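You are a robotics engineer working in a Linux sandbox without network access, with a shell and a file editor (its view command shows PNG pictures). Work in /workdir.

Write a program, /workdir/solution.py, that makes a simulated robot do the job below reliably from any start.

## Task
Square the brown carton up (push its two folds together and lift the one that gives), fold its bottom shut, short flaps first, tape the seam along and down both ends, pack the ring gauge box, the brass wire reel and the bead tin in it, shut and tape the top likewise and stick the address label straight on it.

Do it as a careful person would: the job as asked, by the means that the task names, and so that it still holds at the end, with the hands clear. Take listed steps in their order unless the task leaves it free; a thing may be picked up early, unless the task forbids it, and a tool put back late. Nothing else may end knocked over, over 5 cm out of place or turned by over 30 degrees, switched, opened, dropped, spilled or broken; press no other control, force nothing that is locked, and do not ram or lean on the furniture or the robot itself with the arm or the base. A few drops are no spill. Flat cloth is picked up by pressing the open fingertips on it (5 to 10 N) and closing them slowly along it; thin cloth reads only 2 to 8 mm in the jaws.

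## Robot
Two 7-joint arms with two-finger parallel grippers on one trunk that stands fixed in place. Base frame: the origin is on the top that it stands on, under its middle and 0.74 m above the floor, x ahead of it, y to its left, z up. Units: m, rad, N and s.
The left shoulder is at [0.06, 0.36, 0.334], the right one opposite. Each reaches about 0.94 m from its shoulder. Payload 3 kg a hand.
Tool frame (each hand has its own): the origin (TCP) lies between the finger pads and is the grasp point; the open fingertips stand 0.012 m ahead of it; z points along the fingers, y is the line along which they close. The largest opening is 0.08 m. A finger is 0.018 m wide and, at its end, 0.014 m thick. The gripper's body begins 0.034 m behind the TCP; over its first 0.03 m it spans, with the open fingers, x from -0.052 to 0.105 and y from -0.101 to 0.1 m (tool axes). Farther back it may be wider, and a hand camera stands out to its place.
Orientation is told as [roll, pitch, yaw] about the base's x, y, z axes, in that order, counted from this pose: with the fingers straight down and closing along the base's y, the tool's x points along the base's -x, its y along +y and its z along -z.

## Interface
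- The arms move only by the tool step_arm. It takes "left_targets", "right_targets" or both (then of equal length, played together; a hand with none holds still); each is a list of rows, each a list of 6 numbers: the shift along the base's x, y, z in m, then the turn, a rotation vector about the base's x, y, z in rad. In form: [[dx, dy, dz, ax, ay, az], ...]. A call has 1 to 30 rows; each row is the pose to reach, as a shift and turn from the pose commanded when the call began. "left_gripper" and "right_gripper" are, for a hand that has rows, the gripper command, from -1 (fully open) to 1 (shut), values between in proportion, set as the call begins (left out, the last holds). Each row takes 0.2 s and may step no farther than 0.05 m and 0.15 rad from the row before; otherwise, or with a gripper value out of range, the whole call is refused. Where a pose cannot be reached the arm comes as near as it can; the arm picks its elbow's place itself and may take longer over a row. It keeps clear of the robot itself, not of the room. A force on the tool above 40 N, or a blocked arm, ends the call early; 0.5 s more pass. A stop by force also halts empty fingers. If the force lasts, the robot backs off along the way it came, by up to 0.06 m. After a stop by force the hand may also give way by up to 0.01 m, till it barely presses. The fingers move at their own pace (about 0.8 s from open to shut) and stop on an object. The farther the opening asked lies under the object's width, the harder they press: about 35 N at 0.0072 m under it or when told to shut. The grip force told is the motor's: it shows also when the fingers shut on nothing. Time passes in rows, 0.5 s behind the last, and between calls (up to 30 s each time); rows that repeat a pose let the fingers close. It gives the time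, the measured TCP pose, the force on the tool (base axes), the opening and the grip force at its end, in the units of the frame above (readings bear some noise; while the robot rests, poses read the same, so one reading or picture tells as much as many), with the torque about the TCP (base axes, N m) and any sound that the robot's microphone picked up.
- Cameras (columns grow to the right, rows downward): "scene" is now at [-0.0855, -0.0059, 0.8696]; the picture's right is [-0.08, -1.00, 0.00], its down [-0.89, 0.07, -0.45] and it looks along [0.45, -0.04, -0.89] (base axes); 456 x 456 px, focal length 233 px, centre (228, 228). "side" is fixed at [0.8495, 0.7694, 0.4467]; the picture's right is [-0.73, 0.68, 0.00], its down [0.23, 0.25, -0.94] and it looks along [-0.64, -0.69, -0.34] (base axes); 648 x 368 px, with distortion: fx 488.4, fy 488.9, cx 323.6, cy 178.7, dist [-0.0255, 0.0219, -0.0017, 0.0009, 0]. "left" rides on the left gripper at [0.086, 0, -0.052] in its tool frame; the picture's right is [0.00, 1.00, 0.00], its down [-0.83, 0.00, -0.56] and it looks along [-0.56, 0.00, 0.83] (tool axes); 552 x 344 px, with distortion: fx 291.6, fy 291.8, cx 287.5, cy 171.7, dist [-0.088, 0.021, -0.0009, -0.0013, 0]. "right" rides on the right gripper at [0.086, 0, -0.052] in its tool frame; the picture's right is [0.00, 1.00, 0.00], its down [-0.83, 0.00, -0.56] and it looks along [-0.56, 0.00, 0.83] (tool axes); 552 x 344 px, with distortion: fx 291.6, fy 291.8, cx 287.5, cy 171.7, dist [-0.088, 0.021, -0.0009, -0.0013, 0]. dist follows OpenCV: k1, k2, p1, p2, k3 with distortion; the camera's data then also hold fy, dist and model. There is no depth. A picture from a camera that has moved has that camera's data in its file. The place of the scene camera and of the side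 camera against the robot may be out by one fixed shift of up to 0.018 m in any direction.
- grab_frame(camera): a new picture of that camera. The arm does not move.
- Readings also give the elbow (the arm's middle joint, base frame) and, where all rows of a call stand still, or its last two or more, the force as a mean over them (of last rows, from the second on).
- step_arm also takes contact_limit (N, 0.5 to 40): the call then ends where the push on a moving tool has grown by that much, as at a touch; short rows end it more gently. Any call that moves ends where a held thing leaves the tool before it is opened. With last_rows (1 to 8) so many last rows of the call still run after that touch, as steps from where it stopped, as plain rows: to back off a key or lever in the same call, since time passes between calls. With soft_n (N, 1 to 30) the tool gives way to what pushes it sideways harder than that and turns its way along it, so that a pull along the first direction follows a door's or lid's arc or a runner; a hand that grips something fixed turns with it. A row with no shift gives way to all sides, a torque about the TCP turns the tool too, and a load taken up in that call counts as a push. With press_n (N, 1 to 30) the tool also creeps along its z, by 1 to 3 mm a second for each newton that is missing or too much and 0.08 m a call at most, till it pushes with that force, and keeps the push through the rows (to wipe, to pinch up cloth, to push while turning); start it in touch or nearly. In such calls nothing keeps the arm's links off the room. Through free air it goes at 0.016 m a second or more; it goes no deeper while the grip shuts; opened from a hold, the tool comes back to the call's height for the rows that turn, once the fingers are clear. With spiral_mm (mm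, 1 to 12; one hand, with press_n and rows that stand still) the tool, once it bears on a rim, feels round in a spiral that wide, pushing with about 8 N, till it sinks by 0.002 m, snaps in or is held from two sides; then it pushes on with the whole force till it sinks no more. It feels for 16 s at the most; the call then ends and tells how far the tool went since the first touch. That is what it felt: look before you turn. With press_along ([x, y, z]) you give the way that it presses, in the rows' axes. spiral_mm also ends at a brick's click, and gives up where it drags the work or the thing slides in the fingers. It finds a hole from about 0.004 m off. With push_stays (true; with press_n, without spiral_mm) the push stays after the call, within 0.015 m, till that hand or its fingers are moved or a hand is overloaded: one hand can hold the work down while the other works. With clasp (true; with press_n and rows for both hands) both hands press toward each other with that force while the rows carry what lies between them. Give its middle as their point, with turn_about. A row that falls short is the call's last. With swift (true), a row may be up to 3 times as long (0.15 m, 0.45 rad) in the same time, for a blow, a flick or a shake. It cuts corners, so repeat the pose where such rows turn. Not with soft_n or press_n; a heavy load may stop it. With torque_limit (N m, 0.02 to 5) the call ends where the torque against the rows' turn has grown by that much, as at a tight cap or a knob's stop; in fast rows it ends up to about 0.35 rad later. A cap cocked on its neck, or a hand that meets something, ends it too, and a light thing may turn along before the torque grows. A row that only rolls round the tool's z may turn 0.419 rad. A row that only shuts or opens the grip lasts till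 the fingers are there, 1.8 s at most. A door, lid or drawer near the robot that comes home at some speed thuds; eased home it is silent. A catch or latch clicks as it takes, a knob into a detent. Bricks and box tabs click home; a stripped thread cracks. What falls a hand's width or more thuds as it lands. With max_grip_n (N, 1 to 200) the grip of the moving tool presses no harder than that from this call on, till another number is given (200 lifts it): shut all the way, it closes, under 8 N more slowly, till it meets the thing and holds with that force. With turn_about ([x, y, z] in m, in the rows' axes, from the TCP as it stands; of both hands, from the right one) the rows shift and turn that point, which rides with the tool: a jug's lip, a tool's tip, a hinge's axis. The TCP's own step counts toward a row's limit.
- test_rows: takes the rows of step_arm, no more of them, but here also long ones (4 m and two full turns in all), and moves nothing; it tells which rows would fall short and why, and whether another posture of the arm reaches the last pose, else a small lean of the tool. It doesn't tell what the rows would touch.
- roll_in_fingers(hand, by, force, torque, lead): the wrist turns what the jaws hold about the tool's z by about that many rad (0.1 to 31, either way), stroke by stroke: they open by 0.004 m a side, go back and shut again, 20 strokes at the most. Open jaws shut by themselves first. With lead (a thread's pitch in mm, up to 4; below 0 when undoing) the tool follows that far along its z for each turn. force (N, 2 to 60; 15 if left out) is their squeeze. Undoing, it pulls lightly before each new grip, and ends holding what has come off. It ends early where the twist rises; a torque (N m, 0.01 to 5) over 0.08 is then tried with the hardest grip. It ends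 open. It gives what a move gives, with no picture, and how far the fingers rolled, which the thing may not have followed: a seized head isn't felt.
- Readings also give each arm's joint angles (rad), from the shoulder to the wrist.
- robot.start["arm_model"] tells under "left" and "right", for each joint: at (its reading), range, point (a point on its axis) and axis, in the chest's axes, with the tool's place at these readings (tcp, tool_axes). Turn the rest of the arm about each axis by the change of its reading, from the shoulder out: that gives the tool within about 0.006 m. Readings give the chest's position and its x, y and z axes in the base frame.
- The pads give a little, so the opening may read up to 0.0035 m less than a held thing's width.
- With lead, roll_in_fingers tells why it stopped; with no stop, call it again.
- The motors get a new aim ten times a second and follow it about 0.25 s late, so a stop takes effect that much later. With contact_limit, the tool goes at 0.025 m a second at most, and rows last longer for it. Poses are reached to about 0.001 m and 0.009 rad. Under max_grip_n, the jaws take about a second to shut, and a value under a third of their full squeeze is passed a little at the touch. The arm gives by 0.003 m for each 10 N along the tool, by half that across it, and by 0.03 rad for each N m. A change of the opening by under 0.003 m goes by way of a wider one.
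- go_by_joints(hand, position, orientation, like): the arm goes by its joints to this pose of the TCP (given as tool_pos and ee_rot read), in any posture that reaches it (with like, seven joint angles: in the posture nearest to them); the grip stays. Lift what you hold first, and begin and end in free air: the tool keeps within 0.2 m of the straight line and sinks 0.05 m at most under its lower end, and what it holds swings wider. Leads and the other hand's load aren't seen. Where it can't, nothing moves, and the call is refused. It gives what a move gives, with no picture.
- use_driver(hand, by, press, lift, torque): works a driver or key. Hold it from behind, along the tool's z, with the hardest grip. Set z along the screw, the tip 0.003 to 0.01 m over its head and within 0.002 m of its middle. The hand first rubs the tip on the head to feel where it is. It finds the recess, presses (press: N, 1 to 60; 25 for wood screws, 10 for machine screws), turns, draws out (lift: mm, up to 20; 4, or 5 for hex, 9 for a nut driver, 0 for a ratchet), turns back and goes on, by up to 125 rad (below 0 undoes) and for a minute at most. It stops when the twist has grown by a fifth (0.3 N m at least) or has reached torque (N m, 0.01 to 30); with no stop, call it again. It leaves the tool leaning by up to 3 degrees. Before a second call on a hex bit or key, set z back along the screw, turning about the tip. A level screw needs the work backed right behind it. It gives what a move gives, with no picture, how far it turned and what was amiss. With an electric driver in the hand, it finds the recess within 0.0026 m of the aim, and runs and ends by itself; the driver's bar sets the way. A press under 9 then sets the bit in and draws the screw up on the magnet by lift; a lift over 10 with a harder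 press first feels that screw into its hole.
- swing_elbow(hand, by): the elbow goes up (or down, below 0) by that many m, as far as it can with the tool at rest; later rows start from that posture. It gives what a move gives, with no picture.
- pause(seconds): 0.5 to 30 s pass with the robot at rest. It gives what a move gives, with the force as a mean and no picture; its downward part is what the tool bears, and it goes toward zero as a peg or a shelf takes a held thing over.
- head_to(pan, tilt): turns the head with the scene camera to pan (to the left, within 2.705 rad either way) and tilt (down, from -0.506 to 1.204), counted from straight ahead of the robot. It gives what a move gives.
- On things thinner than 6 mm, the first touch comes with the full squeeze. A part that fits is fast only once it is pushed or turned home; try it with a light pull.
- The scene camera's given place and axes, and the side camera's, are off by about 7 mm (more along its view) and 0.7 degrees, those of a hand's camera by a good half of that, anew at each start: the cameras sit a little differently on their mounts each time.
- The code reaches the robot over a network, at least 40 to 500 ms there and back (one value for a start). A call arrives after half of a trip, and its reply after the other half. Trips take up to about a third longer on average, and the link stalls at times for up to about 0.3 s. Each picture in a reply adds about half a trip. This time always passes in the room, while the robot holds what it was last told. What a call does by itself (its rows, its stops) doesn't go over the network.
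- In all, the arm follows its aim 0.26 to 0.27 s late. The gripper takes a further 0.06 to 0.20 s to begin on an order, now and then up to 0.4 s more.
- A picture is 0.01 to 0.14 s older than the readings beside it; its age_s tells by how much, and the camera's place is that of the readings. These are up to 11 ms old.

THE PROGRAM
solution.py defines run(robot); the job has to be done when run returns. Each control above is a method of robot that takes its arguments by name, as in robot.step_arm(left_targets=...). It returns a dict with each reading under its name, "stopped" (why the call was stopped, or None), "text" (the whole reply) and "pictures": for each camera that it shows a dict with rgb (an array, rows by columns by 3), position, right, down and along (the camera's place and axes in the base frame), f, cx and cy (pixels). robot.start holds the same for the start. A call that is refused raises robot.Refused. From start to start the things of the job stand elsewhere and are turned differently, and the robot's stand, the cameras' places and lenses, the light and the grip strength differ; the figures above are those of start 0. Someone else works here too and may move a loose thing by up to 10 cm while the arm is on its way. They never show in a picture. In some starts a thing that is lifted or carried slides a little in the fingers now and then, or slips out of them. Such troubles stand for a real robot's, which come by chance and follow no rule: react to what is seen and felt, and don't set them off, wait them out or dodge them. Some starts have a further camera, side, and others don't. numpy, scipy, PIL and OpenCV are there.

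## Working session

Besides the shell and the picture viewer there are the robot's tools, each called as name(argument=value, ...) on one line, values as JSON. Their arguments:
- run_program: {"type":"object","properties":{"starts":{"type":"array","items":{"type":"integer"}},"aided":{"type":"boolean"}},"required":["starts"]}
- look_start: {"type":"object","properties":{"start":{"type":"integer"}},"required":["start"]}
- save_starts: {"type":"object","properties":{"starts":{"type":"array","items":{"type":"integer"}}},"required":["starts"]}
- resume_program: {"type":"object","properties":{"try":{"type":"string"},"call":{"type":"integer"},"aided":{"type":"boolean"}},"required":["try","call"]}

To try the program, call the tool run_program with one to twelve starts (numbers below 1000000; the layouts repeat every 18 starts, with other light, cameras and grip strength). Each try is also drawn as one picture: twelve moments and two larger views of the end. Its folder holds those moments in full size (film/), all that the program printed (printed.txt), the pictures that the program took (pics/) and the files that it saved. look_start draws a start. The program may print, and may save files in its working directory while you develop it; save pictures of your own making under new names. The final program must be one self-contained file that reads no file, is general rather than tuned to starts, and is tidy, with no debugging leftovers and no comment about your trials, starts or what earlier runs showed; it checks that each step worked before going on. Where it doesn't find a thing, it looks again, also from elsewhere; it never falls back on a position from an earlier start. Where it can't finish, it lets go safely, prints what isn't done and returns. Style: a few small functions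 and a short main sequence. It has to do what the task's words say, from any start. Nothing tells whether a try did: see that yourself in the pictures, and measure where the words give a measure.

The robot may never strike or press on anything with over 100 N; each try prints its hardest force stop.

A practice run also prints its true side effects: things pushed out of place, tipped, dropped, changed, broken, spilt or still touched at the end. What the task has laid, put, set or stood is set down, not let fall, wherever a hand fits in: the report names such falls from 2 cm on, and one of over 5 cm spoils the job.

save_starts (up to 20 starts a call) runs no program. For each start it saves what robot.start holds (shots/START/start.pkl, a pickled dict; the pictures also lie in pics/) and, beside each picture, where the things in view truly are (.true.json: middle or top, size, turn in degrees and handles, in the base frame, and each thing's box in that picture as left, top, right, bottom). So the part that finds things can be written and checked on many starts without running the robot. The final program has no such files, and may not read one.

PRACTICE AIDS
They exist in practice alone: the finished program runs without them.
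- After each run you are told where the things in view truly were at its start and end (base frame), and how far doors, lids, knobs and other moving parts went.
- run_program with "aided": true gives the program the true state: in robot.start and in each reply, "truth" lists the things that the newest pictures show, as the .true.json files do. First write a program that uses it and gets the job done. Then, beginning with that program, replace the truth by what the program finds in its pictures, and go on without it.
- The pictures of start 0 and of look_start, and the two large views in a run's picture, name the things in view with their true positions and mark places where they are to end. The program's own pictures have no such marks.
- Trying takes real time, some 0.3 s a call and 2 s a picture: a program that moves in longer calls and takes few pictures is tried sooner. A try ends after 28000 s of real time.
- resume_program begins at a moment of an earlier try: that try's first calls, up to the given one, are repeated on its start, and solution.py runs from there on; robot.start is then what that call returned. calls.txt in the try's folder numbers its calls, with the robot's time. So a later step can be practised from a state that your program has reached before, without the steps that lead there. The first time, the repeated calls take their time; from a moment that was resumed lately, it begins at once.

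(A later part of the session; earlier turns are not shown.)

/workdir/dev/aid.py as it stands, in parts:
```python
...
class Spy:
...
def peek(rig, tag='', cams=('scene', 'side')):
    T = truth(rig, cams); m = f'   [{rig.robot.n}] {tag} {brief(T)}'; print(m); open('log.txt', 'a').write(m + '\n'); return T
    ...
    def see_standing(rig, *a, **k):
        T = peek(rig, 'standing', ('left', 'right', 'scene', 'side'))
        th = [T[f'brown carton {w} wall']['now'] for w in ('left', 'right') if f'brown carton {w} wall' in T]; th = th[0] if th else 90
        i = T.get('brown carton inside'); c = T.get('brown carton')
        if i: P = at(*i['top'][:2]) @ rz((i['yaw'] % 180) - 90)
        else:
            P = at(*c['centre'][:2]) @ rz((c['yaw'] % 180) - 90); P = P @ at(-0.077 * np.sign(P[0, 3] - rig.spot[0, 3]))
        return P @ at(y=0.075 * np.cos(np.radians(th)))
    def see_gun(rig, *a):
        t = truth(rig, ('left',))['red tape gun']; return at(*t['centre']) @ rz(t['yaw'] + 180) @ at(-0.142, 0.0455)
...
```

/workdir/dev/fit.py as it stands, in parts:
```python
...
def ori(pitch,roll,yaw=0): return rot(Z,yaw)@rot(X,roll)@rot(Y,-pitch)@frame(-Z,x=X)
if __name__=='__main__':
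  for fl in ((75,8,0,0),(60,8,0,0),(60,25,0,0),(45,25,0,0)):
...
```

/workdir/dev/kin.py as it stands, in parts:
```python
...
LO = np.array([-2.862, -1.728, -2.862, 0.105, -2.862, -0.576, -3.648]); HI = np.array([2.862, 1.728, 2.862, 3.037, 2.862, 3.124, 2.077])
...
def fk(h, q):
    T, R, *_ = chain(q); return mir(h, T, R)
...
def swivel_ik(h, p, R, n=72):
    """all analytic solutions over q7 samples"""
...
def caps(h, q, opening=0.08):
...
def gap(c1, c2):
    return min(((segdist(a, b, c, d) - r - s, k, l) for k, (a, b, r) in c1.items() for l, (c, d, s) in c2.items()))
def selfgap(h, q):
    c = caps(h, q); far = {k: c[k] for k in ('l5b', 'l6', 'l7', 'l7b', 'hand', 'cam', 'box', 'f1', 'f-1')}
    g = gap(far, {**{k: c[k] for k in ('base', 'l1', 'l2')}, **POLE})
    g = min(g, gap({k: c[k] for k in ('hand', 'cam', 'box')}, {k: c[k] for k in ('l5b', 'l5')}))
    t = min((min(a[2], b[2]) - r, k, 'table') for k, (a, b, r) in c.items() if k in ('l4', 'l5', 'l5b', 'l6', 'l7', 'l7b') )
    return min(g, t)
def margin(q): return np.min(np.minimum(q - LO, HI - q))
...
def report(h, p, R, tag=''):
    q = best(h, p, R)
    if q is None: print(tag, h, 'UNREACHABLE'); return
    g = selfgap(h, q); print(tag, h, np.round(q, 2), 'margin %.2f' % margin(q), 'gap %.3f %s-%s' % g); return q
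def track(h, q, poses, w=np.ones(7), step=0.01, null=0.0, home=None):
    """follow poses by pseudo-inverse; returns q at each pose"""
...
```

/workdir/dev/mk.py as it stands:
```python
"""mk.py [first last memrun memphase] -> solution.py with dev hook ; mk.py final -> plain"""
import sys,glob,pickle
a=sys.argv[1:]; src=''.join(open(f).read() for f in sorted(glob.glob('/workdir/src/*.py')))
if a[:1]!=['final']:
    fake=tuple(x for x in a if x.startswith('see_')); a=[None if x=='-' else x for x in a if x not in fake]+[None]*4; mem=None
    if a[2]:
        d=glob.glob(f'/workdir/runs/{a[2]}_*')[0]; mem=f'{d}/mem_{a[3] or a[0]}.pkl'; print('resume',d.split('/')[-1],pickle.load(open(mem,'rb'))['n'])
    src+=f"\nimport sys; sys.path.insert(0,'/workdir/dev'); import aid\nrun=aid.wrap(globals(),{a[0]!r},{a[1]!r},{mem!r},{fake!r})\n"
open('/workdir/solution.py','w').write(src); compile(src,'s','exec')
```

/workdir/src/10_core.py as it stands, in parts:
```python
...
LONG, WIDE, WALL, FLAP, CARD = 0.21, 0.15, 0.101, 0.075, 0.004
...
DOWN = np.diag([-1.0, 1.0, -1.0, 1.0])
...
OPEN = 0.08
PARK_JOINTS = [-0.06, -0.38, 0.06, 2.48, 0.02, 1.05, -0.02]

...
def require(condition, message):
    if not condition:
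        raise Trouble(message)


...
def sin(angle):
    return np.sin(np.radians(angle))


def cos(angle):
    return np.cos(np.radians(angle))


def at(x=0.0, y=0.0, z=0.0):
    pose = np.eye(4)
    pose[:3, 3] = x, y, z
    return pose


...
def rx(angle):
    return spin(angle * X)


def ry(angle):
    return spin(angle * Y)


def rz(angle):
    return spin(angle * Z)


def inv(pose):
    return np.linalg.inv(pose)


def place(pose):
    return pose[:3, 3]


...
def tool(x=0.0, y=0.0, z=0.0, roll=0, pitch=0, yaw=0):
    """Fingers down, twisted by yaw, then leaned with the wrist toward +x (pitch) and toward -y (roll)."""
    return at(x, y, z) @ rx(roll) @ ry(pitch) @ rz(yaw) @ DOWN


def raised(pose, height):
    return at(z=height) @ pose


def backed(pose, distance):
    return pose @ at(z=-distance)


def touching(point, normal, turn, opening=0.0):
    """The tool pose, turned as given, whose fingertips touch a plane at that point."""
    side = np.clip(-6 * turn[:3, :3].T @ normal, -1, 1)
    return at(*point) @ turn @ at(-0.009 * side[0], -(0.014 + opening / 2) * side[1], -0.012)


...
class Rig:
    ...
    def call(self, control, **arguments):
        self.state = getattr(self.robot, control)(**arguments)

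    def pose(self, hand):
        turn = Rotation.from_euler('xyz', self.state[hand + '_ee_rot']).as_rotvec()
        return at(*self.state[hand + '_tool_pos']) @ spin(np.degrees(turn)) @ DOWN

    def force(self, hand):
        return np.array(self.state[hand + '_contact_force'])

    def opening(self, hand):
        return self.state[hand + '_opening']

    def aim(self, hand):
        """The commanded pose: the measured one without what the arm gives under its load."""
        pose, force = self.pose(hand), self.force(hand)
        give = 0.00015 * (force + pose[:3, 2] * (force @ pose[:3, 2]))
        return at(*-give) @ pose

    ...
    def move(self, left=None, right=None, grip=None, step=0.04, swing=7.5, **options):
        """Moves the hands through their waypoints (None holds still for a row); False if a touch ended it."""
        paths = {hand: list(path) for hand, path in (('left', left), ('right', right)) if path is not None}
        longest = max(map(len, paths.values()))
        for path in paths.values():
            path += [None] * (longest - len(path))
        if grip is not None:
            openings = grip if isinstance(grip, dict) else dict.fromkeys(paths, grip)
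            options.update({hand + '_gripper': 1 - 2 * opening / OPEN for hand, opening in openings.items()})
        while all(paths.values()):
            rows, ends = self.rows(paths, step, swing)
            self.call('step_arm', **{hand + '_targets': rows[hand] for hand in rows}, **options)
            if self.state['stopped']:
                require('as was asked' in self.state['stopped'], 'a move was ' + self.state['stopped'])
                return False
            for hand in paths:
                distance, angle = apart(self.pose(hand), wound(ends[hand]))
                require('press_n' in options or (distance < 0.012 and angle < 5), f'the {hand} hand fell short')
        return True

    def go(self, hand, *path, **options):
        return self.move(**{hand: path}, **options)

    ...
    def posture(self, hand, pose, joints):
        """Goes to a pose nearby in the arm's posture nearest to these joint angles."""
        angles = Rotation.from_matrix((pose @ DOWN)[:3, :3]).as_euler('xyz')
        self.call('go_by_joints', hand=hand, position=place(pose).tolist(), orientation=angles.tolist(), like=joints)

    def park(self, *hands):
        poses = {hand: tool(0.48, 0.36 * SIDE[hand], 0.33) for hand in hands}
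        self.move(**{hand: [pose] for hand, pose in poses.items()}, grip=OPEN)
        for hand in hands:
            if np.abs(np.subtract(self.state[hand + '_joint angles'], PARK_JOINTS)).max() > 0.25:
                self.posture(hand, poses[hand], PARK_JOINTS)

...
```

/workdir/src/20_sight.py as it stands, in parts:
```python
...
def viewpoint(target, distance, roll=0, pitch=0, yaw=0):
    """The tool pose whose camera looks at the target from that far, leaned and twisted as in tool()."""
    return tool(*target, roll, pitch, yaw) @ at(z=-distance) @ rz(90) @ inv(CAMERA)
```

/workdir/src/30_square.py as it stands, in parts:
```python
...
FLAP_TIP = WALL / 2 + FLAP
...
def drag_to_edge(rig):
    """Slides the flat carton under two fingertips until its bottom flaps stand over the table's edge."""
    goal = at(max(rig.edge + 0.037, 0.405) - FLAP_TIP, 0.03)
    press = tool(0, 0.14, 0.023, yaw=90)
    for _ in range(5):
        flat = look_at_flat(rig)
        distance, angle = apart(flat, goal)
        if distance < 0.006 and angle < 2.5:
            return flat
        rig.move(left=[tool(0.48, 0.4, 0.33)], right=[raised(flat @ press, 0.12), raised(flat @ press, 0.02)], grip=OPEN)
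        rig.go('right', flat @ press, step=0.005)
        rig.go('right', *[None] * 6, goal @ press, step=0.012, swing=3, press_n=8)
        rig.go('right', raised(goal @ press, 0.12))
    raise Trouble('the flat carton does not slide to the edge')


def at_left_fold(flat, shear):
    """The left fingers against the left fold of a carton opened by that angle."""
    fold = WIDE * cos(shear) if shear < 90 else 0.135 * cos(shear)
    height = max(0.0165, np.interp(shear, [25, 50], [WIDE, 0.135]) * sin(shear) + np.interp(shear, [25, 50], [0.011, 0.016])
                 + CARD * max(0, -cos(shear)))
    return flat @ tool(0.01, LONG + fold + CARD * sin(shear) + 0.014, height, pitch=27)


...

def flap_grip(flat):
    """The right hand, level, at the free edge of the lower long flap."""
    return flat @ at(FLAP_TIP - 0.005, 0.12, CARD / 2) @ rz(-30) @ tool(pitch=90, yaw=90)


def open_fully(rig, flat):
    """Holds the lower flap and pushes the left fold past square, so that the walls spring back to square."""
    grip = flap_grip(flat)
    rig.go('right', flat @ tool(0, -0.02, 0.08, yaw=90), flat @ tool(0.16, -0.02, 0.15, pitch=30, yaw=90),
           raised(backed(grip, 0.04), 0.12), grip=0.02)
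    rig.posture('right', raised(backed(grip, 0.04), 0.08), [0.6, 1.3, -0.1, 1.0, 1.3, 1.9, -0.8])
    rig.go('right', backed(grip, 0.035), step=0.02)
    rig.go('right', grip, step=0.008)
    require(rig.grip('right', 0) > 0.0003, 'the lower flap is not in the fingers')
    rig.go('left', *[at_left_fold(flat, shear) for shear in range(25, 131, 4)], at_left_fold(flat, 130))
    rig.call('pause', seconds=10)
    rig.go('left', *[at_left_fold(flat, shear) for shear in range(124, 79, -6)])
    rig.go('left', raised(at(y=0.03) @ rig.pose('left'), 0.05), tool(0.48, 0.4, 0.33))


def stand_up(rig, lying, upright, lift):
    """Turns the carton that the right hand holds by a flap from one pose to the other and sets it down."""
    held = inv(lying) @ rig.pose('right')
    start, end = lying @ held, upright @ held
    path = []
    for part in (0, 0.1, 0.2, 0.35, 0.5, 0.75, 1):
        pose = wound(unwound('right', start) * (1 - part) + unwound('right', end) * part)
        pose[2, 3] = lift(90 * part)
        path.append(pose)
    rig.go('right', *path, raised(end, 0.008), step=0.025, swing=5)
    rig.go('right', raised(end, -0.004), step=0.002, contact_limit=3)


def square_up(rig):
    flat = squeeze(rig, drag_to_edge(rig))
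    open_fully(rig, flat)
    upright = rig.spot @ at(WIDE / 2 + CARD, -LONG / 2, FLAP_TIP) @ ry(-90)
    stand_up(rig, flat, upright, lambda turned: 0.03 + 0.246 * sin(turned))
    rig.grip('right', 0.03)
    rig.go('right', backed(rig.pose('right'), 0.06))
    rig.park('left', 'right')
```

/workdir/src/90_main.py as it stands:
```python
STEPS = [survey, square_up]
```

```bash
cd /workdir; sed -n '/\[18\]/,$p' runs/027_start7/log.txt | cut -c1-210; sed -n '/\[12\]/,$p' runs/027_start13/log.txt | cut -c1-210
```

```text
[18] st22 L p=[0.3258 0.419 0.0308] F=[0.1 -0.3 -0.3] T=[0.0 0.0 0.0] o=0.0 q=[-0.1 0.2 -0.1 2.8 -0.1 0.6 -0.1]  
[18] st22 R p=[0.3221 0.0117 0.0289] F=[0.9 0.1 -1.0] T=[0.0 -0.0 0.0] o=0.0 q=[0.6 0.4 0.3 2.5 -0.5 0.3 -0.3]  
[19] st4 L p=[0.3241 0.4171 0.0159] F=[-0.5 0.3 0.3] T=[-0.0 -0.0 0.0] o=0.0 q=[-0.1 0.3 -0.1 2.8 -0.1 0.6 -0.1]  
[19] st4 R p=[0.3224 0.011 0.0127] F=[0.0 -0.4 -0.9] T=[0.0 -0.0 -0.0] o=0.0 q=[0.6 0.5 0.2 2.5 -0.5 0.2 -0.3]  
[20] st12 L p=[0.3238 0.4031 0.0161] F=[-0.9 17.2 0.3] T=[0.1 0.0 -0.0] o=0.0 q=[-0.0 0.3 -0.1 2.8 -0.1 0.6 -0.1]  
[20] st12 R p=[0.3226 0.0221 0.0127] F=[0.2 -19.1 6.5] T=[-0.1 -0.0 -0.0] o=0.0 q=[0.6 0.5 0.2 2.4 -0.5 0.3 -0.3]  
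[21] st7 L p=[0.3243 0.3992 0.0479] F=[0.0 17.9 1.4] T=[0.1 0.1 -0.1] o=0.0 q=[-0.0 0.2 -0.1 2.8 -0.0 0.7 -0.1]  
[21] st7 R p=[0.3226 0.0224 0.0126] F=[0.5 -20.5 4.4] T=[-0.1 0.0 0.0] o=0.0 q=[0.6 0.5 0.2 2.4 -0.5 0.3 -0.3]  
[22] st7 L p=[0.3238 0.3902 0.0767] F=[-0.4 6.8 1.4] T=[0.1 -0.0 -0.1] o=0.0 q=[-0.0 0.0 -0.1 2.8 -0.1 0.8 -0.0]  
[22] st7 R p=[0.3228 0.023 0.0125] F=[0.7 -7.9 3.3] T=[-0.0 0.0 -0.0] o=0.0 q=[0.6 0.5 0.2 2.4 -0.5 0.2 -0.3]  
[23] st24 L p=[0.3267 0.3514 0.1243] F=[-0.4 9.3 6.4] T=[0.0 0.0 -0.1] o=0.0 q=[0.0 -0.1 -0.0 2.8 0.0 0.9 0.0]  
[23] st24 R p=[0.3215 0.0193 0.0138] F=[-0.8 -8.8 -1.2] T=[0.0 -0.0 -0.0] o=0.0 q=[0.6 0.5 0.2 2.5 -0.5 0.2 -0.3]  
[24] st7 L p=[0.3259 0.3925 0.0722] F=[-1.0 1.9 1.1] T=[0.0 0.0 0.0] o=0.0 q=[-0.0 0.1 -0.1 2.8 -0.1 0.7 -0.0]  
[25] st20 R p=[0.4754 0.1329 0.1223] F=[-1.0 0.3 0.1] T=[-0.0 -0.0 -0.0] o=0.02 q=[0.1 1.3 0.7 1.2 0.6 1.7 -0.6]  
[26] go0 R p=[0.4751 0.1331 0.0822] F=[0.4 0.0 0.5] T=[0.0 -0.0 0.0] o=0.02 q=[0.6 1.3 -0.0 1.1 1.2 2.0 -0.8]  
[27] st5 R p=[0.4709 0.1355 0.0011] F=[-0.1 -0.6 -0.4] T=[-0.0 0.0 -0.0] o=0.02 q=[0.5 1.5 0.0 0.8 1.2 1.9 -0.8]  
[28] st5 R p=[0.4406 0.1513 0.0027] F=[0.6 0.9 0.8] T=[-0.0 0.0 0.1] o=0.02 q=[0.6 1.4 0.0 1.0 1.2 1.9 -0.9]  
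[29] st5 R p=[0.4407 0.1511 0.0025] F=[0.0 0.3 0.0] T=[-0.0 -0.0 -0.0] o=0.0028 q=[0.6 1.4 0.0 1.0 1.2 1.9 -0.9]  
[30] st28 L p=[0.3291 0.1702 0.121] F=[-0.6 0.6 -0.2] T=[-0.0 0.0 0.0] o=0.0 q=[0.3 0.0 0.2 2.7 0.3 0.9 0.3]  
[31] pa0 L p=[0.3293 0.1702 0.1213] F=[-0.9 -0.6 0.3] T=[-0.0 0.0 0.0] o=0.0 q=[0.3 0.0 0.2 2.7 0.3 0.9 0.3]  
[31] pa0 R p=[0.4407 0.1511 0.0025] F=[0.3 -0.9 -0.5] T=[-0.0 0.0 0.0] o=0.0028 q=[0.6 1.4 0.0 1.0 1.2 1.9 -0.9]  
[32] st8 L p=[0.327 0.2789 0.149] F=[-0.7 0.4 -0.4] T=[-0.0 -0.0 0.0] o=0.0 q=[0.1 -0.2 0.1 2.8 0.2 1.0 0.1]  
[33] st8 L p=[0.4812 0.4 0.3296] F=[0.9 -0.1 0.1] T=[0.0 -0.0 -0.0] o=0.0 q=[-0.0 -0.4 -0.1 2.5 -0.0 1.0 -0.1]  
[34] st29 R p=[0.3762 0.1499 0.2577] F=[0.3 2.0 5.7] T=[-0.5 -0.0 0.0] o=0.0028 q=[1.1 0.1 -0.1 2.3 0.7 0.4 -1.2]  
[35] st8 R p=[0.3764 0.1498 0.2578] F=[0.5 0.1 2.1] T=[-0.2 -0.1 0.0] o=0.0028 q=[1.1 0.1 -0.1 2.3 0.7 0.4 -1.2] stopped in row 3 (right hand): changed by as much as was asked 
[36] st5 R p=[0.3765 0.1494 0.2582] F=[-0.3 1.0 2.3] T=[-0.3 0.0 -0.0] o=0.0296 q=[1.1 0.1 -0.1 2.3 0.7 0.4 -1.2]  
[37] st2 R p=[0.3764 0.1188 0.3093] F=[0.7 -0.2 0.5] T=[-0.0 -0.0 -0.0] o=0.0296 q=[1.1 -0.0 -0.1 2.3 0.6 0.5 -1.1]  
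[38] st17 L p=[0.4798 0.3594 0.33] F=[-0.5 -0.6 -0.1] T=[-0.0 0.0 0.0] o=0.0799 q=[0.0 -0.4 -0.0 2.5 -0.0 1.0 0.0]  
[38] st17 R p=[0.4804 -0.3603 0.3307] F=[0.1 -0.3 -0.1] T=[0.0 0.0 0.0] o=0.0803 q=[0.3 -0.4 -0.3 2.5 -0.1 1.1 0.1]  
[39] go0 R p=[0.4798 -0.3601 0.3303] F=[0.1 -0.5 0.9] T=[0.0 -0.0 0.0] o=0.0803 q=[-0.1 -0.4 0.0 2.5 0.0 1.0 -0.0]  
[40] pic scene
[41] pic side
   [41] final backb=0 backt=0 backW=159 frontb=-1 frontt=0 leftb=0 leftt=0 leftW=21 rightb=-0 ([0.379, 0.138, 0.127], 90.0, 90) ([0.302, 0.138, 0.171], 90.0)
[12] st22 L p=[0.2791 0.4159 0.0317] F=[0.7 0.5 0.3] T=[-0.0 0.0 -0.0] o=0.0001 q=[-0.3 0.2 0.1 2.9 -0.2 0.6 -0.0]  
[12] st22 R p=[0.2754 0.0098 0.0288] F=[-0.2 0.0 -0.4] T=[-0.0 0.0 -0.0] o=0.0 q=[0.7 0.4 0.3 2.6 -0.5 0.2 -0.2]  
[13] st4 L p=[0.2809 0.4151 0.0162] F=[0.1 0.4 0.6] T=[0.0 0.0 0.0] o=0.0001 q=[-0.3 0.2 0.1 2.9 -0.2 0.5 0.0]  
[13] st4 R p=[0.2788 0.0077 0.0136] F=[-0.2 -0.5 -0.6] T=[-0.0 -0.0 0.0] o=0.0 q=[0.7 0.4 0.2 2.6 -0.5 0.2 -0.1]  
[14] st12 L p=[0.2813 0.4009 0.017] F=[0.5 22.1 0.4] T=[0.2 0.0 -0.1] o=0.0001 q=[-0.3 0.2 0.1 2.9 -0.2 0.5 0.0]  
[14] st12 R p=[0.2785 0.0201 0.0132] F=[0.1 -20.2 6.6] T=[-0.2 0.0 0.0] o=0.0 q=[0.7 0.5 0.2 2.5 -0.5 0.2 -0.1]  
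[15] st7 L p=[0.2811 0.3976 0.0466] F=[-0.2 23.4 -3.6] T=[0.2 -0.0 0.0] o=0.0001 q=[-0.3 0.1 0.1 2.9 -0.1 0.6 -0.0]  
[15] st7 R p=[0.2786 0.0199 0.0131] F=[-0.7 -20.6 6.5] T=[-0.1 -0.0 0.0] o=0.0 q=[0.7 0.5 0.2 2.5 -0.5 0.2 -0.1]  
[16] st7 L p=[0.2789 0.3926 0.0732] F=[-0.7 15.9 -10.5] T=[0.3 0.1 -0.1] o=0.0001 q=[-0.3 -0.0 0.1 3.0 -0.1 0.7 -0.0]  
[16] st7 R p=[0.2786 0.0158 0.0153] F=[-1.9 -15.3 9.9] T=[0.0 0.0 0.0] o=0.0 q=[0.7 0.4 0.2 2.5 -0.5 0.2 -0.1]  
[17] st24 L p=[0.279 0.3902 0.0791] F=[-0.1 0.3 0.5] T=[-0.0 -0.0 0.0] o=0.0002 q=[-0.3 -0.1 0.2 3.0 -0.1 0.7 -0.0] stopped in row 3 (left hand): passed its limit at 50 N 
[17] st24 R p=[0.277 0.0149 0.0177] F=[0.5 0.5 -1.4] T=[-0.0 0.0 0.0] o=0.0 q=[0.7 0.4 0.2 2.5 -0.5 0.2 -0.1] stopped in row 3 (left hand): passed its limit at 50 N 
[18] pic scene
[19] pic side
   [19] final backb=0 backt=0 backW=178 frontb=-0 frontt=1 leftb=0 leftt=-1 leftW=2 ([0.275, 0.13, 0.002], 90.0, 0) ([0.32, 0.13, 0.079], 90.0)
```

View /workdir/runs/027_start7/film.png

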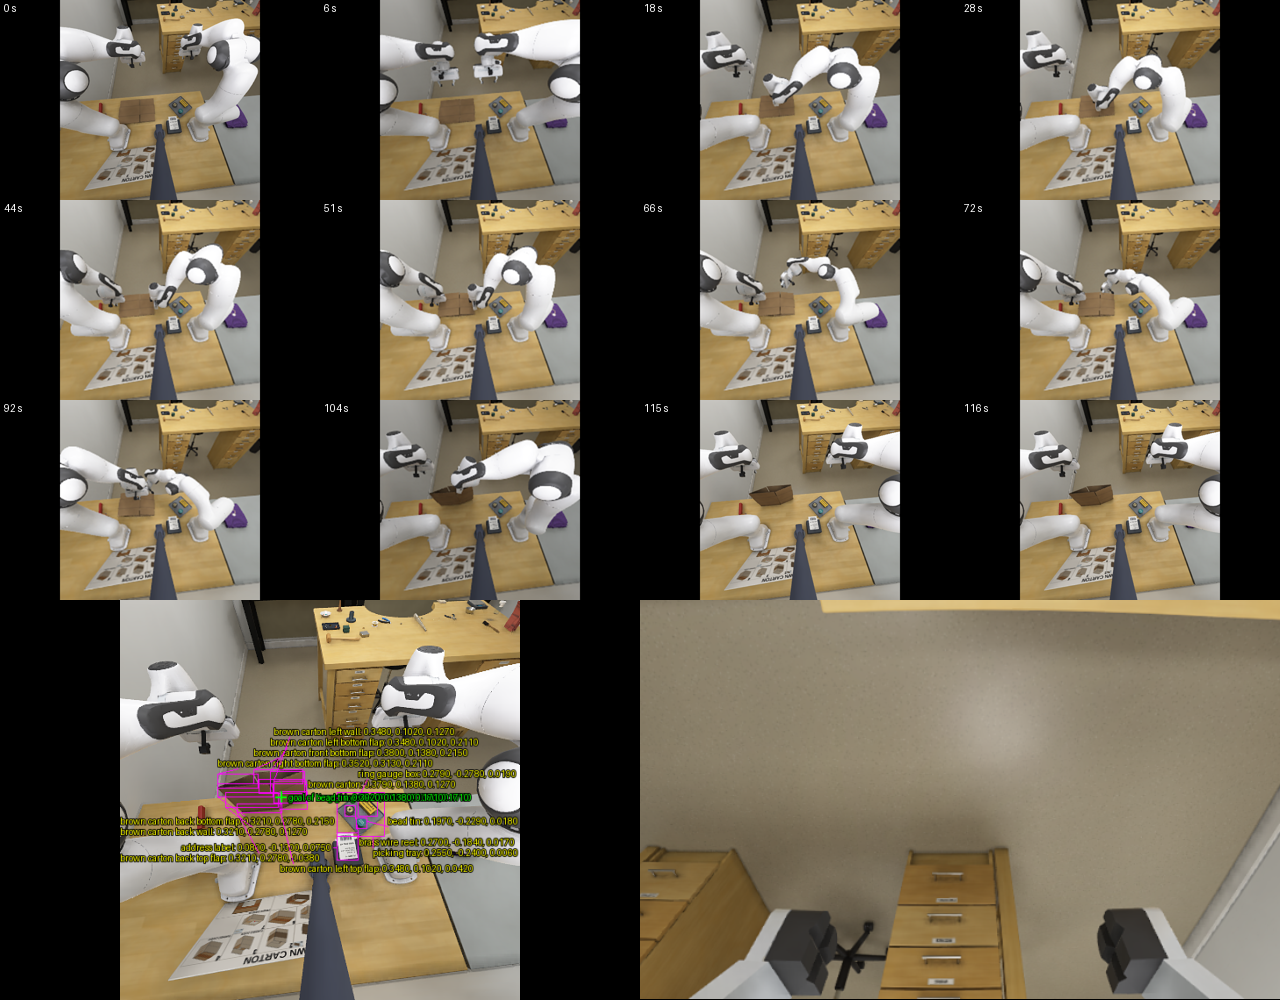

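```bash
cd /workdir; python - <<'E'
import re
s=open('src/30_square.py').read()
s=s.replace("goal = at(max(rig.edge + 0.037, 0.405) - FLAP_TIP, 0.03)","goal = at(max(rig.edge - 0.101, 0.258), 0.035) @ rz(-8)")
s=s.replace("distance < 0.006 and angle < 2.5","distance < 0.008 and angle < 2.5")
a=s.index('def at_left_fold'); b=s.index('def flap_grip')
s=s[:a]+'''def at_left_fold(flat, shear, above=0.002):
    """The left fingers against the left fold of a carton opened by that angle."""
    lever = WIDE if shear < 90 else 0.127
    across = LONG + lever * cos(shear) + CARD * sin(shear) + 0.014
    return flat @ tool(0, across, max(0.0168, WIDE * sin(shear) + above), pitch=27)


def squeeze(rig, flat):
    """Pushes the two folds together and lifts the left one; gives the carton's frame as the fingers felt it."""
    stop = tool(0, -0.009, 0.0143, yaw=90)
    left, right = flat @ at(y=0.012) @ at_left_fold(at(), 0), flat @ at(y=-0.012) @ stop
    rig.move([raised(left, 0.12), raised(left, 0.015)], [raised(right, 0.12), raised(right, 0.015)], grip=0)
    rig.move([left], [right], step=0.004)
    rig.move([None] * 12, [None], clasp=True, press_n=20)
    felt = place(inv(flat) @ (rig.pose('left') + rig.pose('right') - left - right))[1] / 2
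    flat = flat @ at(y=felt)
    for shears, force in ((range(2, 15, 2), 20), (range(14, 27, 2), 10)):
        path = [at_left_fold(flat, shear, 0.011) for shear in shears]
        offset = at(*(place(rig.aim('left')) - place(path[0]))[:2])
        rig.move([offset @ pose for pose in path], [None], clasp=True, press_n=force)
    rig.move([at_left_fold(flat, shear, 0.008) for shear in range(29, 51, 3)] + [None] * 15, [flat @ stop])
    rig.go('left', *[at_left_fold(flat, shear) for shear in range(46, 17, -4)])
    return flat


'''+s[b:]
s=s.replace("@ rz(-30) @","@ rz(-23) @").replace("range(25, 131, 4)","range(18, 131, 4)")
s=s.replace("at(WIDE / 2 + CARD, -LONG / 2, FLAP_TIP)","at(WIDE / 2 + CARD, -LONG / 2, FLAP_TIP + 0.0015)")
s=s.replace("    rig.call('pause', seconds=10)\n","    peek(rig)\n    rig.call('pause', seconds=10)\n")
open('src/30_square.py','w').write(s)
E
python dev/mk.py
```

```text
(no output)
```

run_program(starts=[7,13], aided=true)

```text
start 7: the program ran to its end; ended at 101 s after 37 calls; force stops 0; side effects: none; picture: runs/028_start7/film.png
truly, at the start (base frame, m): brown carton middle [0.254, 0.135, 0.002], turned 90.0 degrees; ring gauge box middle [0.279, -0.278, 0.019], turned -148.0 degrees; brown carton inside top [0.299, 0.135, 0.079], turned 90.0 degrees; brass wire reel middle [0.27, -0.184, 0.017], turned -148.0 degrees; bead tin middle [0.197, -0.229, 0.018], turned -148.0 degrees; address label middle [0.08, -0.13, 0.075], turned 90.0 degrees; brown carton front bottom flap middle [0.343, 0.135, 0.002], turned to 0.0 degrees (shut 90.0, open 0.0); brown carton left bottom flap middle [0.339, 0.105, 0.008], turned to 0.0 degrees (shut 90.0, open 0.0); brown carton back bottom flap middle [0.343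, 0.285, 0.011], turned to 0.0 degrees (shut 90.0, open 0.0); brown carton left wall middle [0.254, 0.105, 0.008], turned to 2.0 degrees (shut 90.0, open 0.0)
truly, at the end (base frame, m): brown carton middle [0.377, 0.132, 0.127], turned 90.0 degrees; ring gauge box middle [0.279, -0.278, 0.019], turned -148.0 degrees; brown carton inside top [0.3, 0.132, 0.171], turned 90.0 degrees; brass wire reel middle [0.27, -0.184, 0.017], turned -148.0 degrees; bead tin middle [0.197, -0.229, 0.018], turned -148.0 degrees; address label middle [0.08, -0.13, 0.075], turned 90.0 degrees; brown carton right bottom flap middle [0.302, 0.25, 0.211], turned to -0.0 degrees (shut 90.0, open 0.0); brown carton front bottom flap middle [0.377, 0.132, 0.215], turned to 0.1 degrees (shut 90.0, open 0.0); brown carton right wall middle [0.301, 0.25, 0.127], turned to 81.6 degrees (shut 90.0, open 0.0); brown carton back bottom flap middle [0.225, 0.154, 0.215], turned to 0.0 degrees (shut 90.0, open 0.0); brown carton right top flap middle [0.302, 0.25, 0.042], turned to -0.0 degrees (shut 90.0, open 0.0); brown carton front top flap middle [0.377, 0.132, 0.038], turned to 0.1 degrees (shut 90.0, open 0.0); brown carton back wall middle [0.225, 0.154, 0.127], turned to 98.4 degrees (shut 90.0, open 0.0); brown carton left bottom flap middle [0.301, 0.036, 0.211], turned to 0.0 degrees (shut 90.0, open 0.0); picking tray middle [0.255, -0.24, 0.006], turned -148.0 degrees; brown carton left wall middle [0.301, 0.036, 0.127], turned to 81.6 degrees (shut 90.0, open 0.0)
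truly, parts that move: brown carton front bottom flap turns from 90 (shut) to 0 (open) degrees: 0 at the start, -2.1 to 0.1 on the way, 0.1 at the end; brown carton left bottom flap turns from 90 (shut) to 0 (open) degrees: 0 at the start, 0 to 0 on the way, 0 at the end; brown carton back bottom flap turns from 90 (shut) to 0 (open) degrees: 0 at the start, 0 to 0 on the way, 0 at the end; brown carton left wall turns from 90 (shut) to 0 (open) degrees: 2 at the start, 2 to 128.6 on the way, 81.6 at the end; brown carton back wall turns from 90 (shut) to 0 (open) degrees: 178 at the start, 51.4 to 178 on the way, 98.4 at the end; brown carton back top flap turns from 90 (shut) to 0 (open) degrees: 0 at the start, 0 to 0 on the way, 0 at the end; brown carton left top flap turns from 90 (shut) to 0 (open) degrees: 0 at the start, 0 to 0 on the way, 0 at the end; brown carton front top flap turns from 90 (shut) to 0 (open) degrees: 0 at the start, 0 to 0.1 on the way, 0.1 at the end
== survey at call 0
== square_up at call 3
   [5] flat backb=0 backt=0 backW=178 frontb=0 frontt=0 leftb=0 leftt=0 leftW=2 ([0.254, 0.135, 0.002], 90.0, 0) ([0.299, 0.135, 0.079], 90.0)
   [11] flat backb=0 backt=0 backW=178 frontb=0 frontt=0 leftb=0 leftt=0 leftW=2 ([0.322, 0.139, 0.002], 83.0, 0) ([0.366, 0.134, 0.079], 83.0)
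   [26]  backb=0 backt=0 backW=51 frontb=0 frontt=0 leftb=0 leftt=0 leftW=129 rightb=-0 rightt=-0 rightW=129 ([0.321, 0.136, 0.002], 83.0, 0) ([0.365, 0.13, 0.079], 83.0)
== end at call 35
   [37] final backb=0 backW=98 frontb=0 frontt=0 leftb=0 leftW=82 rightb=-0 rightt=-0 rightW=82 ([0.377, 0.132, 0.127], 90.0, 90) ([0.3, 0.132, 0.171], 90.0)

start 13: the program ran to its end; ended at 90 s after 37 calls; force stops 0; side effects: none; picture: runs/028_start13/film.png
truly, at the start (base frame, m): brown carton middle [0.153, 0.143, 0.002], turned 96.0 degrees; ring gauge box middle [0.213, -0.097, 0.019], turned -18.0 degrees; brown carton inside top [0.197, 0.148, 0.079], turned 96.0 degrees; brass wire reel middle [0.147, -0.165, 0.017], turned -18.0 degrees; bead tin middle [0.228, -0.192, 0.018], turned -18.0 degrees; address label middle [0.008, -0.171, 0.075], turned 67.0 degrees; brown carton front bottom flap middle [0.241, 0.153, 0.002], turned to 0.0 degrees (shut 90.0, open 0.0); brown carton left bottom flap middle [0.241, 0.122, 0.008], turned to 0.0 degrees (shut 90.0, open 0.0); brown carton back bottom flap middle [0.225, 0.302, 0.011], turned to 0.0 degrees (shut 90.0, open 0.0); brown carton left wall middle [0.156, 0.113, 0.008], turned to 2.0 degrees (shut 90.0, open 0.0); brown carton back wall middle [0.136, 0.292, 0.011], turned to 178.0 degrees (shut 90.0, open 0.0)
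truly, at the end (base frame, m): brown carton middle [0.3, 0.132, 0.127], turned 90.0 degrees; ring gauge box middle [0.213, -0.097, 0.019], turned -18.0 degrees; brown carton inside top [0.223, 0.131, 0.171], turned 90.0 degrees; brass wire reel middle [0.147, -0.165, 0.017], turned -18.0 degrees; bead tin middle [0.228, -0.192, 0.018], turned -18.0 degrees; address label middle [0.008, -0.171, 0.075], turned 67.0 degrees; brown carton right bottom flap middle [0.223, 0.247, 0.211], turned to 0.0 degrees (shut 90.0, open 0.0); brown carton front bottom flap middle [0.3, 0.132, 0.215], turned to 0.3 degrees (shut 90.0, open 0.0); brown carton right wall middle [0.223, 0.247, 0.127], turned to 83.5 degrees (shut 90.0, open 0.0); brown carton right top flap middle [0.223, 0.246, 0.042], turned to 1.5 degrees (shut 90.0, open 0.0); brown carton back bottom flap middle [0.147, 0.148, 0.215], turned to 0.0 degrees (shut 90.0, open 0.0); brown carton front top flap middle [0.3, 0.132, 0.038], turned to 0.1 degrees (shut 90.0, open 0.0); brown carton left bottom flap middle [0.224, 0.033, 0.211], turned to 0.3 degrees (shut 90.0, open 0.0); brown carton back wall middle [0.147, 0.148, 0.127], turned to 96.5 degrees (shut 90.0, open 0.0)
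truly, parts that move: brown carton front bottom flap turns from 90 (shut) to 0 (open) degrees: 0 at the start, -2.9 to 0.3 on the way, 0.3 at the end; brown carton left bottom flap turns from 90 (shut) to 0 (open) degrees: 0 at the start, 0 to 0.3 on the way, 0.3 at the end; brown carton back bottom flap turns from 90 (shut) to 0 (open) degrees: 0 at the start, 0 to 0 on the way, 0 at the end; brown carton left wall turns from 90 (shut) to 0 (open) degrees: 2 at the start, 2 to 128 on the way, 83.5 at the end; brown carton back wall turns from 90 (shut) to 0 (open) degrees: 178 at the start, 52 to 178 on the way, 96.5 at the end; brown carton left top flap turns from 90 (shut) to 0 (open) degrees: 0 at the start, 0 to 0 on the way, 0 at the end; brown carton front top flap turns from 90 (shut) to 0 (open) degrees: 0 at the start, 0 to 0.1 on the way, 0.1 at the end; brown carton back top flap turns from 90 (shut) to 0 (open) degrees: 0 at the start, 0 to 0 on the way, 0 at the end
== survey at call 0
== square_up at call 3
   [5] flat backb=0 backt=0 backW=178 frontb=0 frontt=0 leftb=0 leftt=0 leftW=2 ([0.153, 0.143, 0.002], 96.0, 0) ([0.197, 0.148, 0.079], 96.0)
   [11] flat backb=0 backt=0 backW=178 frontb=0 frontt=0 leftb=0 leftt=0 leftW=2 ([0.266, 0.141, 0.002], 84.0, 0) ([0.31, 0.136, 0.079], 84.0)
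   [26]  backb=0 backt=0 backW=52 frontb=-0 frontt=0 leftb=0 leftt=0 leftW=128 rightb=0 rightt=-0 rightW=128 ([0.265, 0.134, 0.002], 85.0, 0) ([0.31, 0.13, 0.079], 85.0)
== end at call 35
   [37] final backb=0 backW=96 frontb=0 frontt=0 leftb=0 rightb=0 rightt=2 rightW=84 ([0.3, 0.132, 0.127], 90.0, 90) ([0.223, 0.131, 0.171], 90.0)
```

```bash
cd /workdir; python - <<'E'
s=open('src/30_square.py').read()
s=s.replace("range(18, 131, 4)], at_left_fold(flat, 130))","range(18, 135, 4)], None)").replace("    peek(rig)\n    rig.call('pause', seconds=10)","    rig.call('pause', seconds=15)")
s=s.replace("    rig.park('left', 'right')\n","    rig.park('left', 'right')\n    rig.box = rig.spot\n")
open('src/30_square.py','w').write(s)
E
cat > src/40_shut.py <<'E'
# ---------------------------------------------------------------- shutting and taping
# The frame of the standing carton lies on the table under its middle, with x forward and y along the seam.
# The rim is the height of the creases of the upper long flaps.

RIM_UPSIDE_DOWN, RIM_UPRIGHT = FLAP + WALL + 0.001, CARD + WALL
ROLLER = 0.012
ON_GUN = tool(0.202, -0.0255, 0, pitch=15)
GUN_UPRIGHT = ry(-90) @ rx(180)


def look_at_carton(rig, rim, flaps):
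    middle = place(rig.box) + Z * (rim - 0.02)
    rig.move([viewpoint(middle, 0.36, roll=-30, pitch=25)], [viewpoint(middle, 0.36, roll=35, pitch=15)], grip=OPEN)
    rig.box = see_standing(rig, rim, flaps)
    return rig.box


def on_flap(outward, hinge, angle, lever, turn, opening=0.0):
    """The fingertips against the outside of a flap that is folded in by that angle."""
    along, normal = Z * cos(angle) - outward * sin(angle), outward * cos(angle) + Z * sin(angle)
    return touching(hinge + lever * along + CARD * normal, normal, turn, opening)


def fold_short_flaps(rig, box, rim):
    """Bends both short flaps in at once, past level, since they spring back."""
    def path(side):
        hinge, turn = np.array([-0.015, side * LONG / 2, rim - CARD]), tool(roll=-40 * side, pitch=20)
        arc = [on_flap(side * Y, hinge, angle, 0.035, turn) for angle in (*range(0, 126, 5), *[125] * 8, *range(115, 54, -15))]
        way = [at(0, 0.05 * side, 0.08) @ arc[0], at(y=0.02 * side) @ arc[0], *arc, at(0, 0.04 * side, 0.09) @ arc[-1]]
        return [box @ pose for pose in way]
    rig.move(path(1), path(-1), grip=0)


def fold_long_flaps(rig, box, rim, splay):
    """Folds the long flaps down on the short ones; the right hand stays on the seam and holds both."""
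    def front(angle):
        turn = tool(pitch=np.interp(angle, [-70, 0], [70, 32]), yaw=180)
        return box @ on_flap(X, np.array([WIDE / 2, 0.045, rim]), angle, 0.062, turn, 0.05)

    def back(angle):
        return box @ on_flap(-X, np.array([-WIDE / 2, -0.07, rim]), angle, 0.06, tool(roll=30, yaw=90), 0.016)

    hold = box @ tool(-0.033, 0, rim + 0.008, pitch=-6)
    start = front(-splay - 14)
    rig.move([at(0.1, 0.12, 0.1) @ rig.pose('left'), at(0.06, 0, 0.08) @ start],
             [raised(rig.pose('right'), 0.03), raised(hold, 0.1)], grip={'left': 0.05, 'right': OPEN})
    rig.move([at(0.06) @ start, start], [raised(hold, 0.04), hold], step=0.012)
    rig.go('left', *[front(angle) for angle in np.arange(45, -splay - 14, -4)[::-1]])
    rig.go('right', raised(hold, 0.1), step=0.025)
    rig.go('right', raised(back(-14), 0.05), grip=0.016)
    rig.go('left', *[front(angle) for angle in range(48, 89, 4)])
    rig.go('left', *[None] * 8, press_n=22, press_along=[0, 0, -1], push_stays=True)
    seam = box @ touching((0, -0.07, rim + CARD + 0.002), Z, tool(roll=30, yaw=90))
    rig.go('right', *[back(angle) for angle in range(-14, 87, 4)], seam, step=0.01)
    rig.go('right', *[None] * 8, press_n=20, press_along=[0, 0, -1], push_stays=True)
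    rig.go('left', at(0.03, 0.03, 0.08) @ rig.pose('left'))


def fetch_gun(rig):
    rig.go('left', tool(0.5, 0.4, 0.36, pitch=20, yaw=-90), viewpoint((0.22, 0.55, 0), 0.38, pitch=10, roll=-10), grip=OPEN)
    rig.gun = see_gun(rig)
    grip = rig.gun @ ON_GUN
    rig.go('left', at(0.04, 0, 0.1) @ grip, backed(grip, 0.04))
    rig.go('left', grip, step=0.015)
    require(0.012 < rig.grip('left', 0) < 0.03, 'the tape gun is not in the fingers')
    rig.go('left', raised(grip, 0.05), at(0.08, 0, 0.2) @ grip, tool(0.52, 0.5, 0.36, pitch=15, yaw=-30),
           tool(0.5, 0.45, 0.36, pitch=15, yaw=-170))


def return_gun(rig):
    grip = rig.gun @ ON_GUN
    rig.go('left', tool(0.5, 0.45, 0.36, pitch=15, yaw=-170), tool(0.52, 0.5, 0.36, pitch=15, yaw=-30),
           at(0.08, 0, 0.2) @ grip, raised(grip, 0.05), raised(grip, 0.01))
    rig.go('left', raised(grip, -0.005), step=0.002, contact_limit=4)
    rig.grip('left', OPEN)
    rig.go('left', backed(grip, 0.05), at(0.08, 0, 0.2) @ grip)


def tape_seam(rig, box, rim):
    """Rolls the gun up the left end, along the seam and down the right end, and cuts the tape there."""
    top = rim + CARD

    def gun(y, z, lean):
        return box @ at(0, y, z) @ rx(lean) @ GUN_UPRIGHT @ ON_GUN

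    def roller():
        return place(inv(box) @ rig.aim('left') @ inv(ON_GUN))[1:]

    def roll(points, toward, force=8, **options):
        along = box[:3, :3] @ toward / np.linalg.norm(toward)
        rig.go('left', *[gun(*point) for point in points], step=0.005, swing=2.5, press_n=force, press_along=along.tolist(), **options)

    def line(start, end):
        return np.linspace(start, end, 12)

    rig.go('left', gun(0.2, top - 0.02, 0), gun(0.15, top - 0.05, -20))
    rig.posture('left', gun(0.135, top - 0.06, -20), [-0.3, 0.4, 0.3, 2.2, 0.2, 2.0, -3.1])
    require(not rig.go('left', gun(0.108, top - 0.06, -20), step=0.002, contact_limit=3), 'the roller does not meet the carton')
    y, z = roller()
    roll([(y, z, -20)] * 5 + [(y, top - 0.004, -20)], -Y)
    y, z = roller()
    roll([(y + ROLLER * (cos(a) - 1), top + ROLLER * sin(a) - 0.002, -20) for a in range(0, 91, 10)], -Y - Z)
    y, z = roller()
    roll([(0.05, z, -15)] * 4, -Z, 10, push_stays=True)
    hold_back_flap(rig, box, top)
    y, z = roller()
    roll(line((y, z, -15), (-0.03, z, 20)), -Z)
    y, z = roller()
    roll(line((y, z, 20), (-0.107, z, 55)), -Z)
    y, z = roller()
    roll([(y - ROLLER * sin(a), z + ROLLER * (cos(a) - 1), 55) for a in range(0, 91, 10)], Y - Z)
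    y, z = roller()
    roll([(y, top - 0.07, 55)], Y)
    y, z = roller()
    roll(line((y, z, 55), (y, z, 28)), Y)
    rig.go('left', gun(-0.16, z, 28), step=0.01)
    rig.go('left', gun(-0.17, top + 0.05, 25), at(0.12) @ gun(-0.1, top + 0.06, 10), at(0.1) @ gun(0.2, top + 0.04, 0))


def hold_back_flap(rig, box, top):
    """Takes the right hand off the seam, out of the gun's way, and holds the carton down by its back flap."""
    hold = box @ touching((-0.06, 0, top + 0.004), Z, tool(pitch=-32))
    rig.go('right', at(0, -0.02, 0.04) @ rig.pose('right'), box @ tool(-0.05, -0.09, top + 0.06),
           box @ tool(-0.075, -0.07, top + 0.05, pitch=-32), raised(hold, 0.02), hold, grip=OPEN)
    rig.go('right', *[None] * 10, press_n=20, press_along=[0, 0, -1], push_stays=True)


def shut_and_tape(rig, rim, splay):
    box = look_at_carton(rig, rim, (splay, 0))
    fold_short_flaps(rig, box, rim)
    peek(rig, 'short')
    fold_long_flaps(rig, box, rim, splay)
    peek(rig, 'long')
    fetch_gun(rig)
    tape_seam(rig, box, rim)
    peek(rig, 'taped')
    rig.go('right', raised(rig.pose('right'), 0.06), box @ tool(-0.02, -0.2, rim + 0.12))
    return_gun(rig)
    rig.park('left', 'right')


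def shut_bottom(rig):
    shut_and_tape(rig, RIM_UPSIDE_DOWN, 0)


def shut_top(rig):
    shut_and_tape(rig, RIM_UPRIGHT, 68)


E
echo "STEPS = [survey, square_up, shut_bottom]" > src/90_main.py
cat > dev/dry.py <<'E'
"""kinematic dry run: dry.py edge phase[,phase] [gunx guny gunyaw]"""
import sys,glob,traceback,numpy as np
from kin import *
G={}; exec(compile(''.join(open(f).read() for f in sorted(glob.glob('/workdir/src/*.py'))),'src','exec'),G)
at,rz=G['at'],G['rz']
class Fake:
    Refused=RuntimeError
    def __init__(s): s.q={h:np.array(G['PARK_JOINTS']) for h in ('left','right')}; s.o={'left':.08,'right':.08}; s.verbose=False; s.start=s.state()
    def state(s,stop=None):
        d={'stopped':stop,'text':''}
        for h in s.q:
            p,R=fk(h,s.q[h]); d.update({h+'_tool_pos':p,h+'_ee_rot':Rot.from_matrix(R@DOWN).as_euler('xyz'),h+'_contact_force':np.zeros(3),h+'_opening':s.o[h],h+'_joint angles':s.q[h]})
        return d
    def where(s):
        f=[f for f in traceback.extract_stack() if f.filename=='src' and f.name not in ('call','move','go','grip','posture','park','roll')]; return f'{f[-1].name}:{f[-1].lineno}'
    def step_arm(s,**k):
        Q={}
        for h in s.q:
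            if h+'_gripper' in k: s.o[h]=0.04*(1-k[h+'_gripper'])
            if h+'_targets' in k:
                p,R=fk(h,s.q[h]); rows=np.array(k[h+'_targets']); Q[h]=track(h,s.q[h],[(p+r[:3],Rot.from_rotvec(r[3:]).as_matrix()@R) for r in rows],step=0.03)
        n=len(rows); idx=sorted(set(range(0,n,3))|{n-1}); out=[]
        for h in Q:
            m=min((margin(q),int(np.argmin(np.minimum(q-LO,HI-q)))+1) for q in Q[h]); g=min(selfgap(h,Q[h][i]) for i in idx); s.q[h]=Q[h][-1]
            if s.verbose or m[0]<0.06 or g[0]<0.005: out.append(f'{h[0].upper()} m={m[0]:.2f}(j{m[1]}) gap={g[0]:.3f} {g[1]}-{g[2]} q={np.round(s.q[h],1).tolist()}')
        gg=min(gap(*[caps(h,Q[h][i] if h in Q else s.q[h],s.o[h]) for h in s.q]) for i in idx)
        if gg[0]<0.0: out.append('ARMS %.3f %s-%s'%gg)
        if out: print(s.where(),' | '.join(out).replace(', ',' '))
        return s.state('as was asked' if 'contact_limit' in k else None)
    def go_by_joints(s,hand,position,orientation,like):
        S=swivel_ik(hand,position,Rot.from_euler('xyz',orientation).as_matrix()@DOWN,n=200)
        if not S: print(s.where(),'UNREACHABLE'); return s.state()
        q=min(S,key=lambda q:np.linalg.norm(q-like))
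        if s.verbose: print(s.where(),hand,'posture',np.round(s.q[hand],1),'->',np.round(q,1))
        s.q[hand]=q; return s.state()
    def pause(s,**k): return s.state()
def dry(edge,phases,gun=(0.214,0.54,10),verbose=False,**see):
    f=Fake(); f.verbose=verbose; rig=G['Rig'](f); rig.edge=edge; rig.box=rig.spot=at(min(.3,edge-.088),.135)
    G.update(require=lambda c,m:None,peek=lambda *a,**k:None,see_edge=lambda r:edge,see_flat=lambda r:at(max(edge-.101,.258),.035)@rz(-8),see_standing=lambda r,*a:r.box,see_gun=lambda r,*a:at(*gun[:2],.029)@rz(gun[2])@at(-.142,.0435),**see)
    for p in phases: print('==',edge,p); G[p](rig)
if __name__=='__main__':
    for e in sys.argv[1].split(','): dry(float(e),sys.argv[2].split(','),*([] if float(e)>0.35 else [(0.101,0.552,1)]),verbose='-v' in sys.argv)
E
export PYTHONPATH=/workdir/dev; time python dev/dry.py 0.41,0.31 square_up,shut_bottom
```

```text
Traceback (most recent call last):
  File "/workdir/dev/dry.py", line 3, in <module>
    from kin import *
  File "/workdir/dev/kin.py", line 3, in <module>
    from lib import *
  File "/workdir/dev/lib.py", line 1, in <module>
    import numpy as np, cv2, json
ModuleNotFoundError: No module named 'cv2'

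real	0m0.123s
user	0m0.143s
sys	0m0.021s
```

```bash
cd /workdir; time python dev/dry.py 0.41,0.31 square_up,shut_bottom
```

```text
== 0.41 square_up
open_fully:287 R m=0.27(j2) gap=-0.046 l7-table q=[0.6 1.5 -0.1 0.9 1.3 2.0 -0.9]
open_fully:288 R m=0.28(j2) gap=-0.046 l7-table q=[0.6 1.4 -0.1 1.1 1.3 1.9 -0.9]
open_fully:289 R m=0.34(j2) gap=-0.046 l7-table q=[0.6 1.4 -0.1 1.1 1.3 1.9 -0.9]
stand_up:305 R m=0.39(j2) gap=-0.032 l7-table q=[1.4 0.1 -0.4 2.2 0.5 0.5 -1.0]
== 0.41 shut_bottom
fold_short_flaps:350 L m=0.06(j4) gap=0.058 l5b-l2 q=[0.1 -0.5 0.1 3.0 0.9 1.1 -0.5]
tape_seam:432 ARMS -0.022 l4-l6
tape_seam:434 ARMS -0.022 l4-l6
== 0.31 square_up
open_fully:287 R m=0.43(j2) gap=-0.046 l7-table q=[0.7 1.3 -0.2 1.2 1.3 1.9 -1.0]
open_fully:288 R m=0.44(j2) gap=-0.046 l7-table q=[0.7 1.3 -0.1 1.3 1.3 1.9 -1.1]
open_fully:289 R m=0.48(j2) gap=-0.046 l7-table q=[0.7 1.3 -0.1 1.3 1.3 1.9 -1.1]
stand_up:305 R m=0.51(j2) gap=-0.032 l7-table q=[1.4 0.0 -0.3 2.4 0.4 0.4 -0.8]
== 0.31 shut_bottom
fold_short_flaps:350 L m=-0.19(j4) gap=-0.020 l5b-l2 q=[0.2 -0.9 0.1 3.2 0.9 1.2 -0.4]
fold_short_flaps:350 L m=-0.19(j4) gap=-0.023 l5b-l2 q=[-0.0 -1.2 -0.1 3.1 0.5 1.7 -0.3]
fetch_gun:382 L m=-0.01(j4) gap=0.049 l6-l2 q=[-0.3 -0.1 -0.8 3.1 -0.9 0.4 -0.3]
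fetch_gun:383 L m=-0.01(j4) gap=0.051 l6-l2 q=[-0.3 0.2 -0.8 3.0 -0.8 0.1 -0.3]
fetch_gun:384 L m=0.01(j4) gap=0.054 hand-base q=[-0.3 0.2 -0.8 3.0 -0.8 0.1 -0.3]
fetch_gun:385 L m=-0.03(j4) gap=0.045 l6-l2 q=[0.5 -0.2 -0.6 2.1 -0.1 1.4 -2.6]
hold_back_flap:442 R m=0.26(j4) gap=-0.016 l6-pole q=[-0.2 -0.7 1.7 2.4 0.2 0.6 1.4]
return_gun:391 L m=-0.09(j4) gap=0.054 hand-base q=[-2.3 0.2 1.0 3.0 -1.3 0.4 -0.0]
return_gun:395 L m=-0.08(j4) gap=0.044 l6-l2 q=[-1.4 -0.7 0.7 2.9 0.3 1.1 -1.0]
real	0m4.813s
user	0m4.722s
sys	0m0.116s
```

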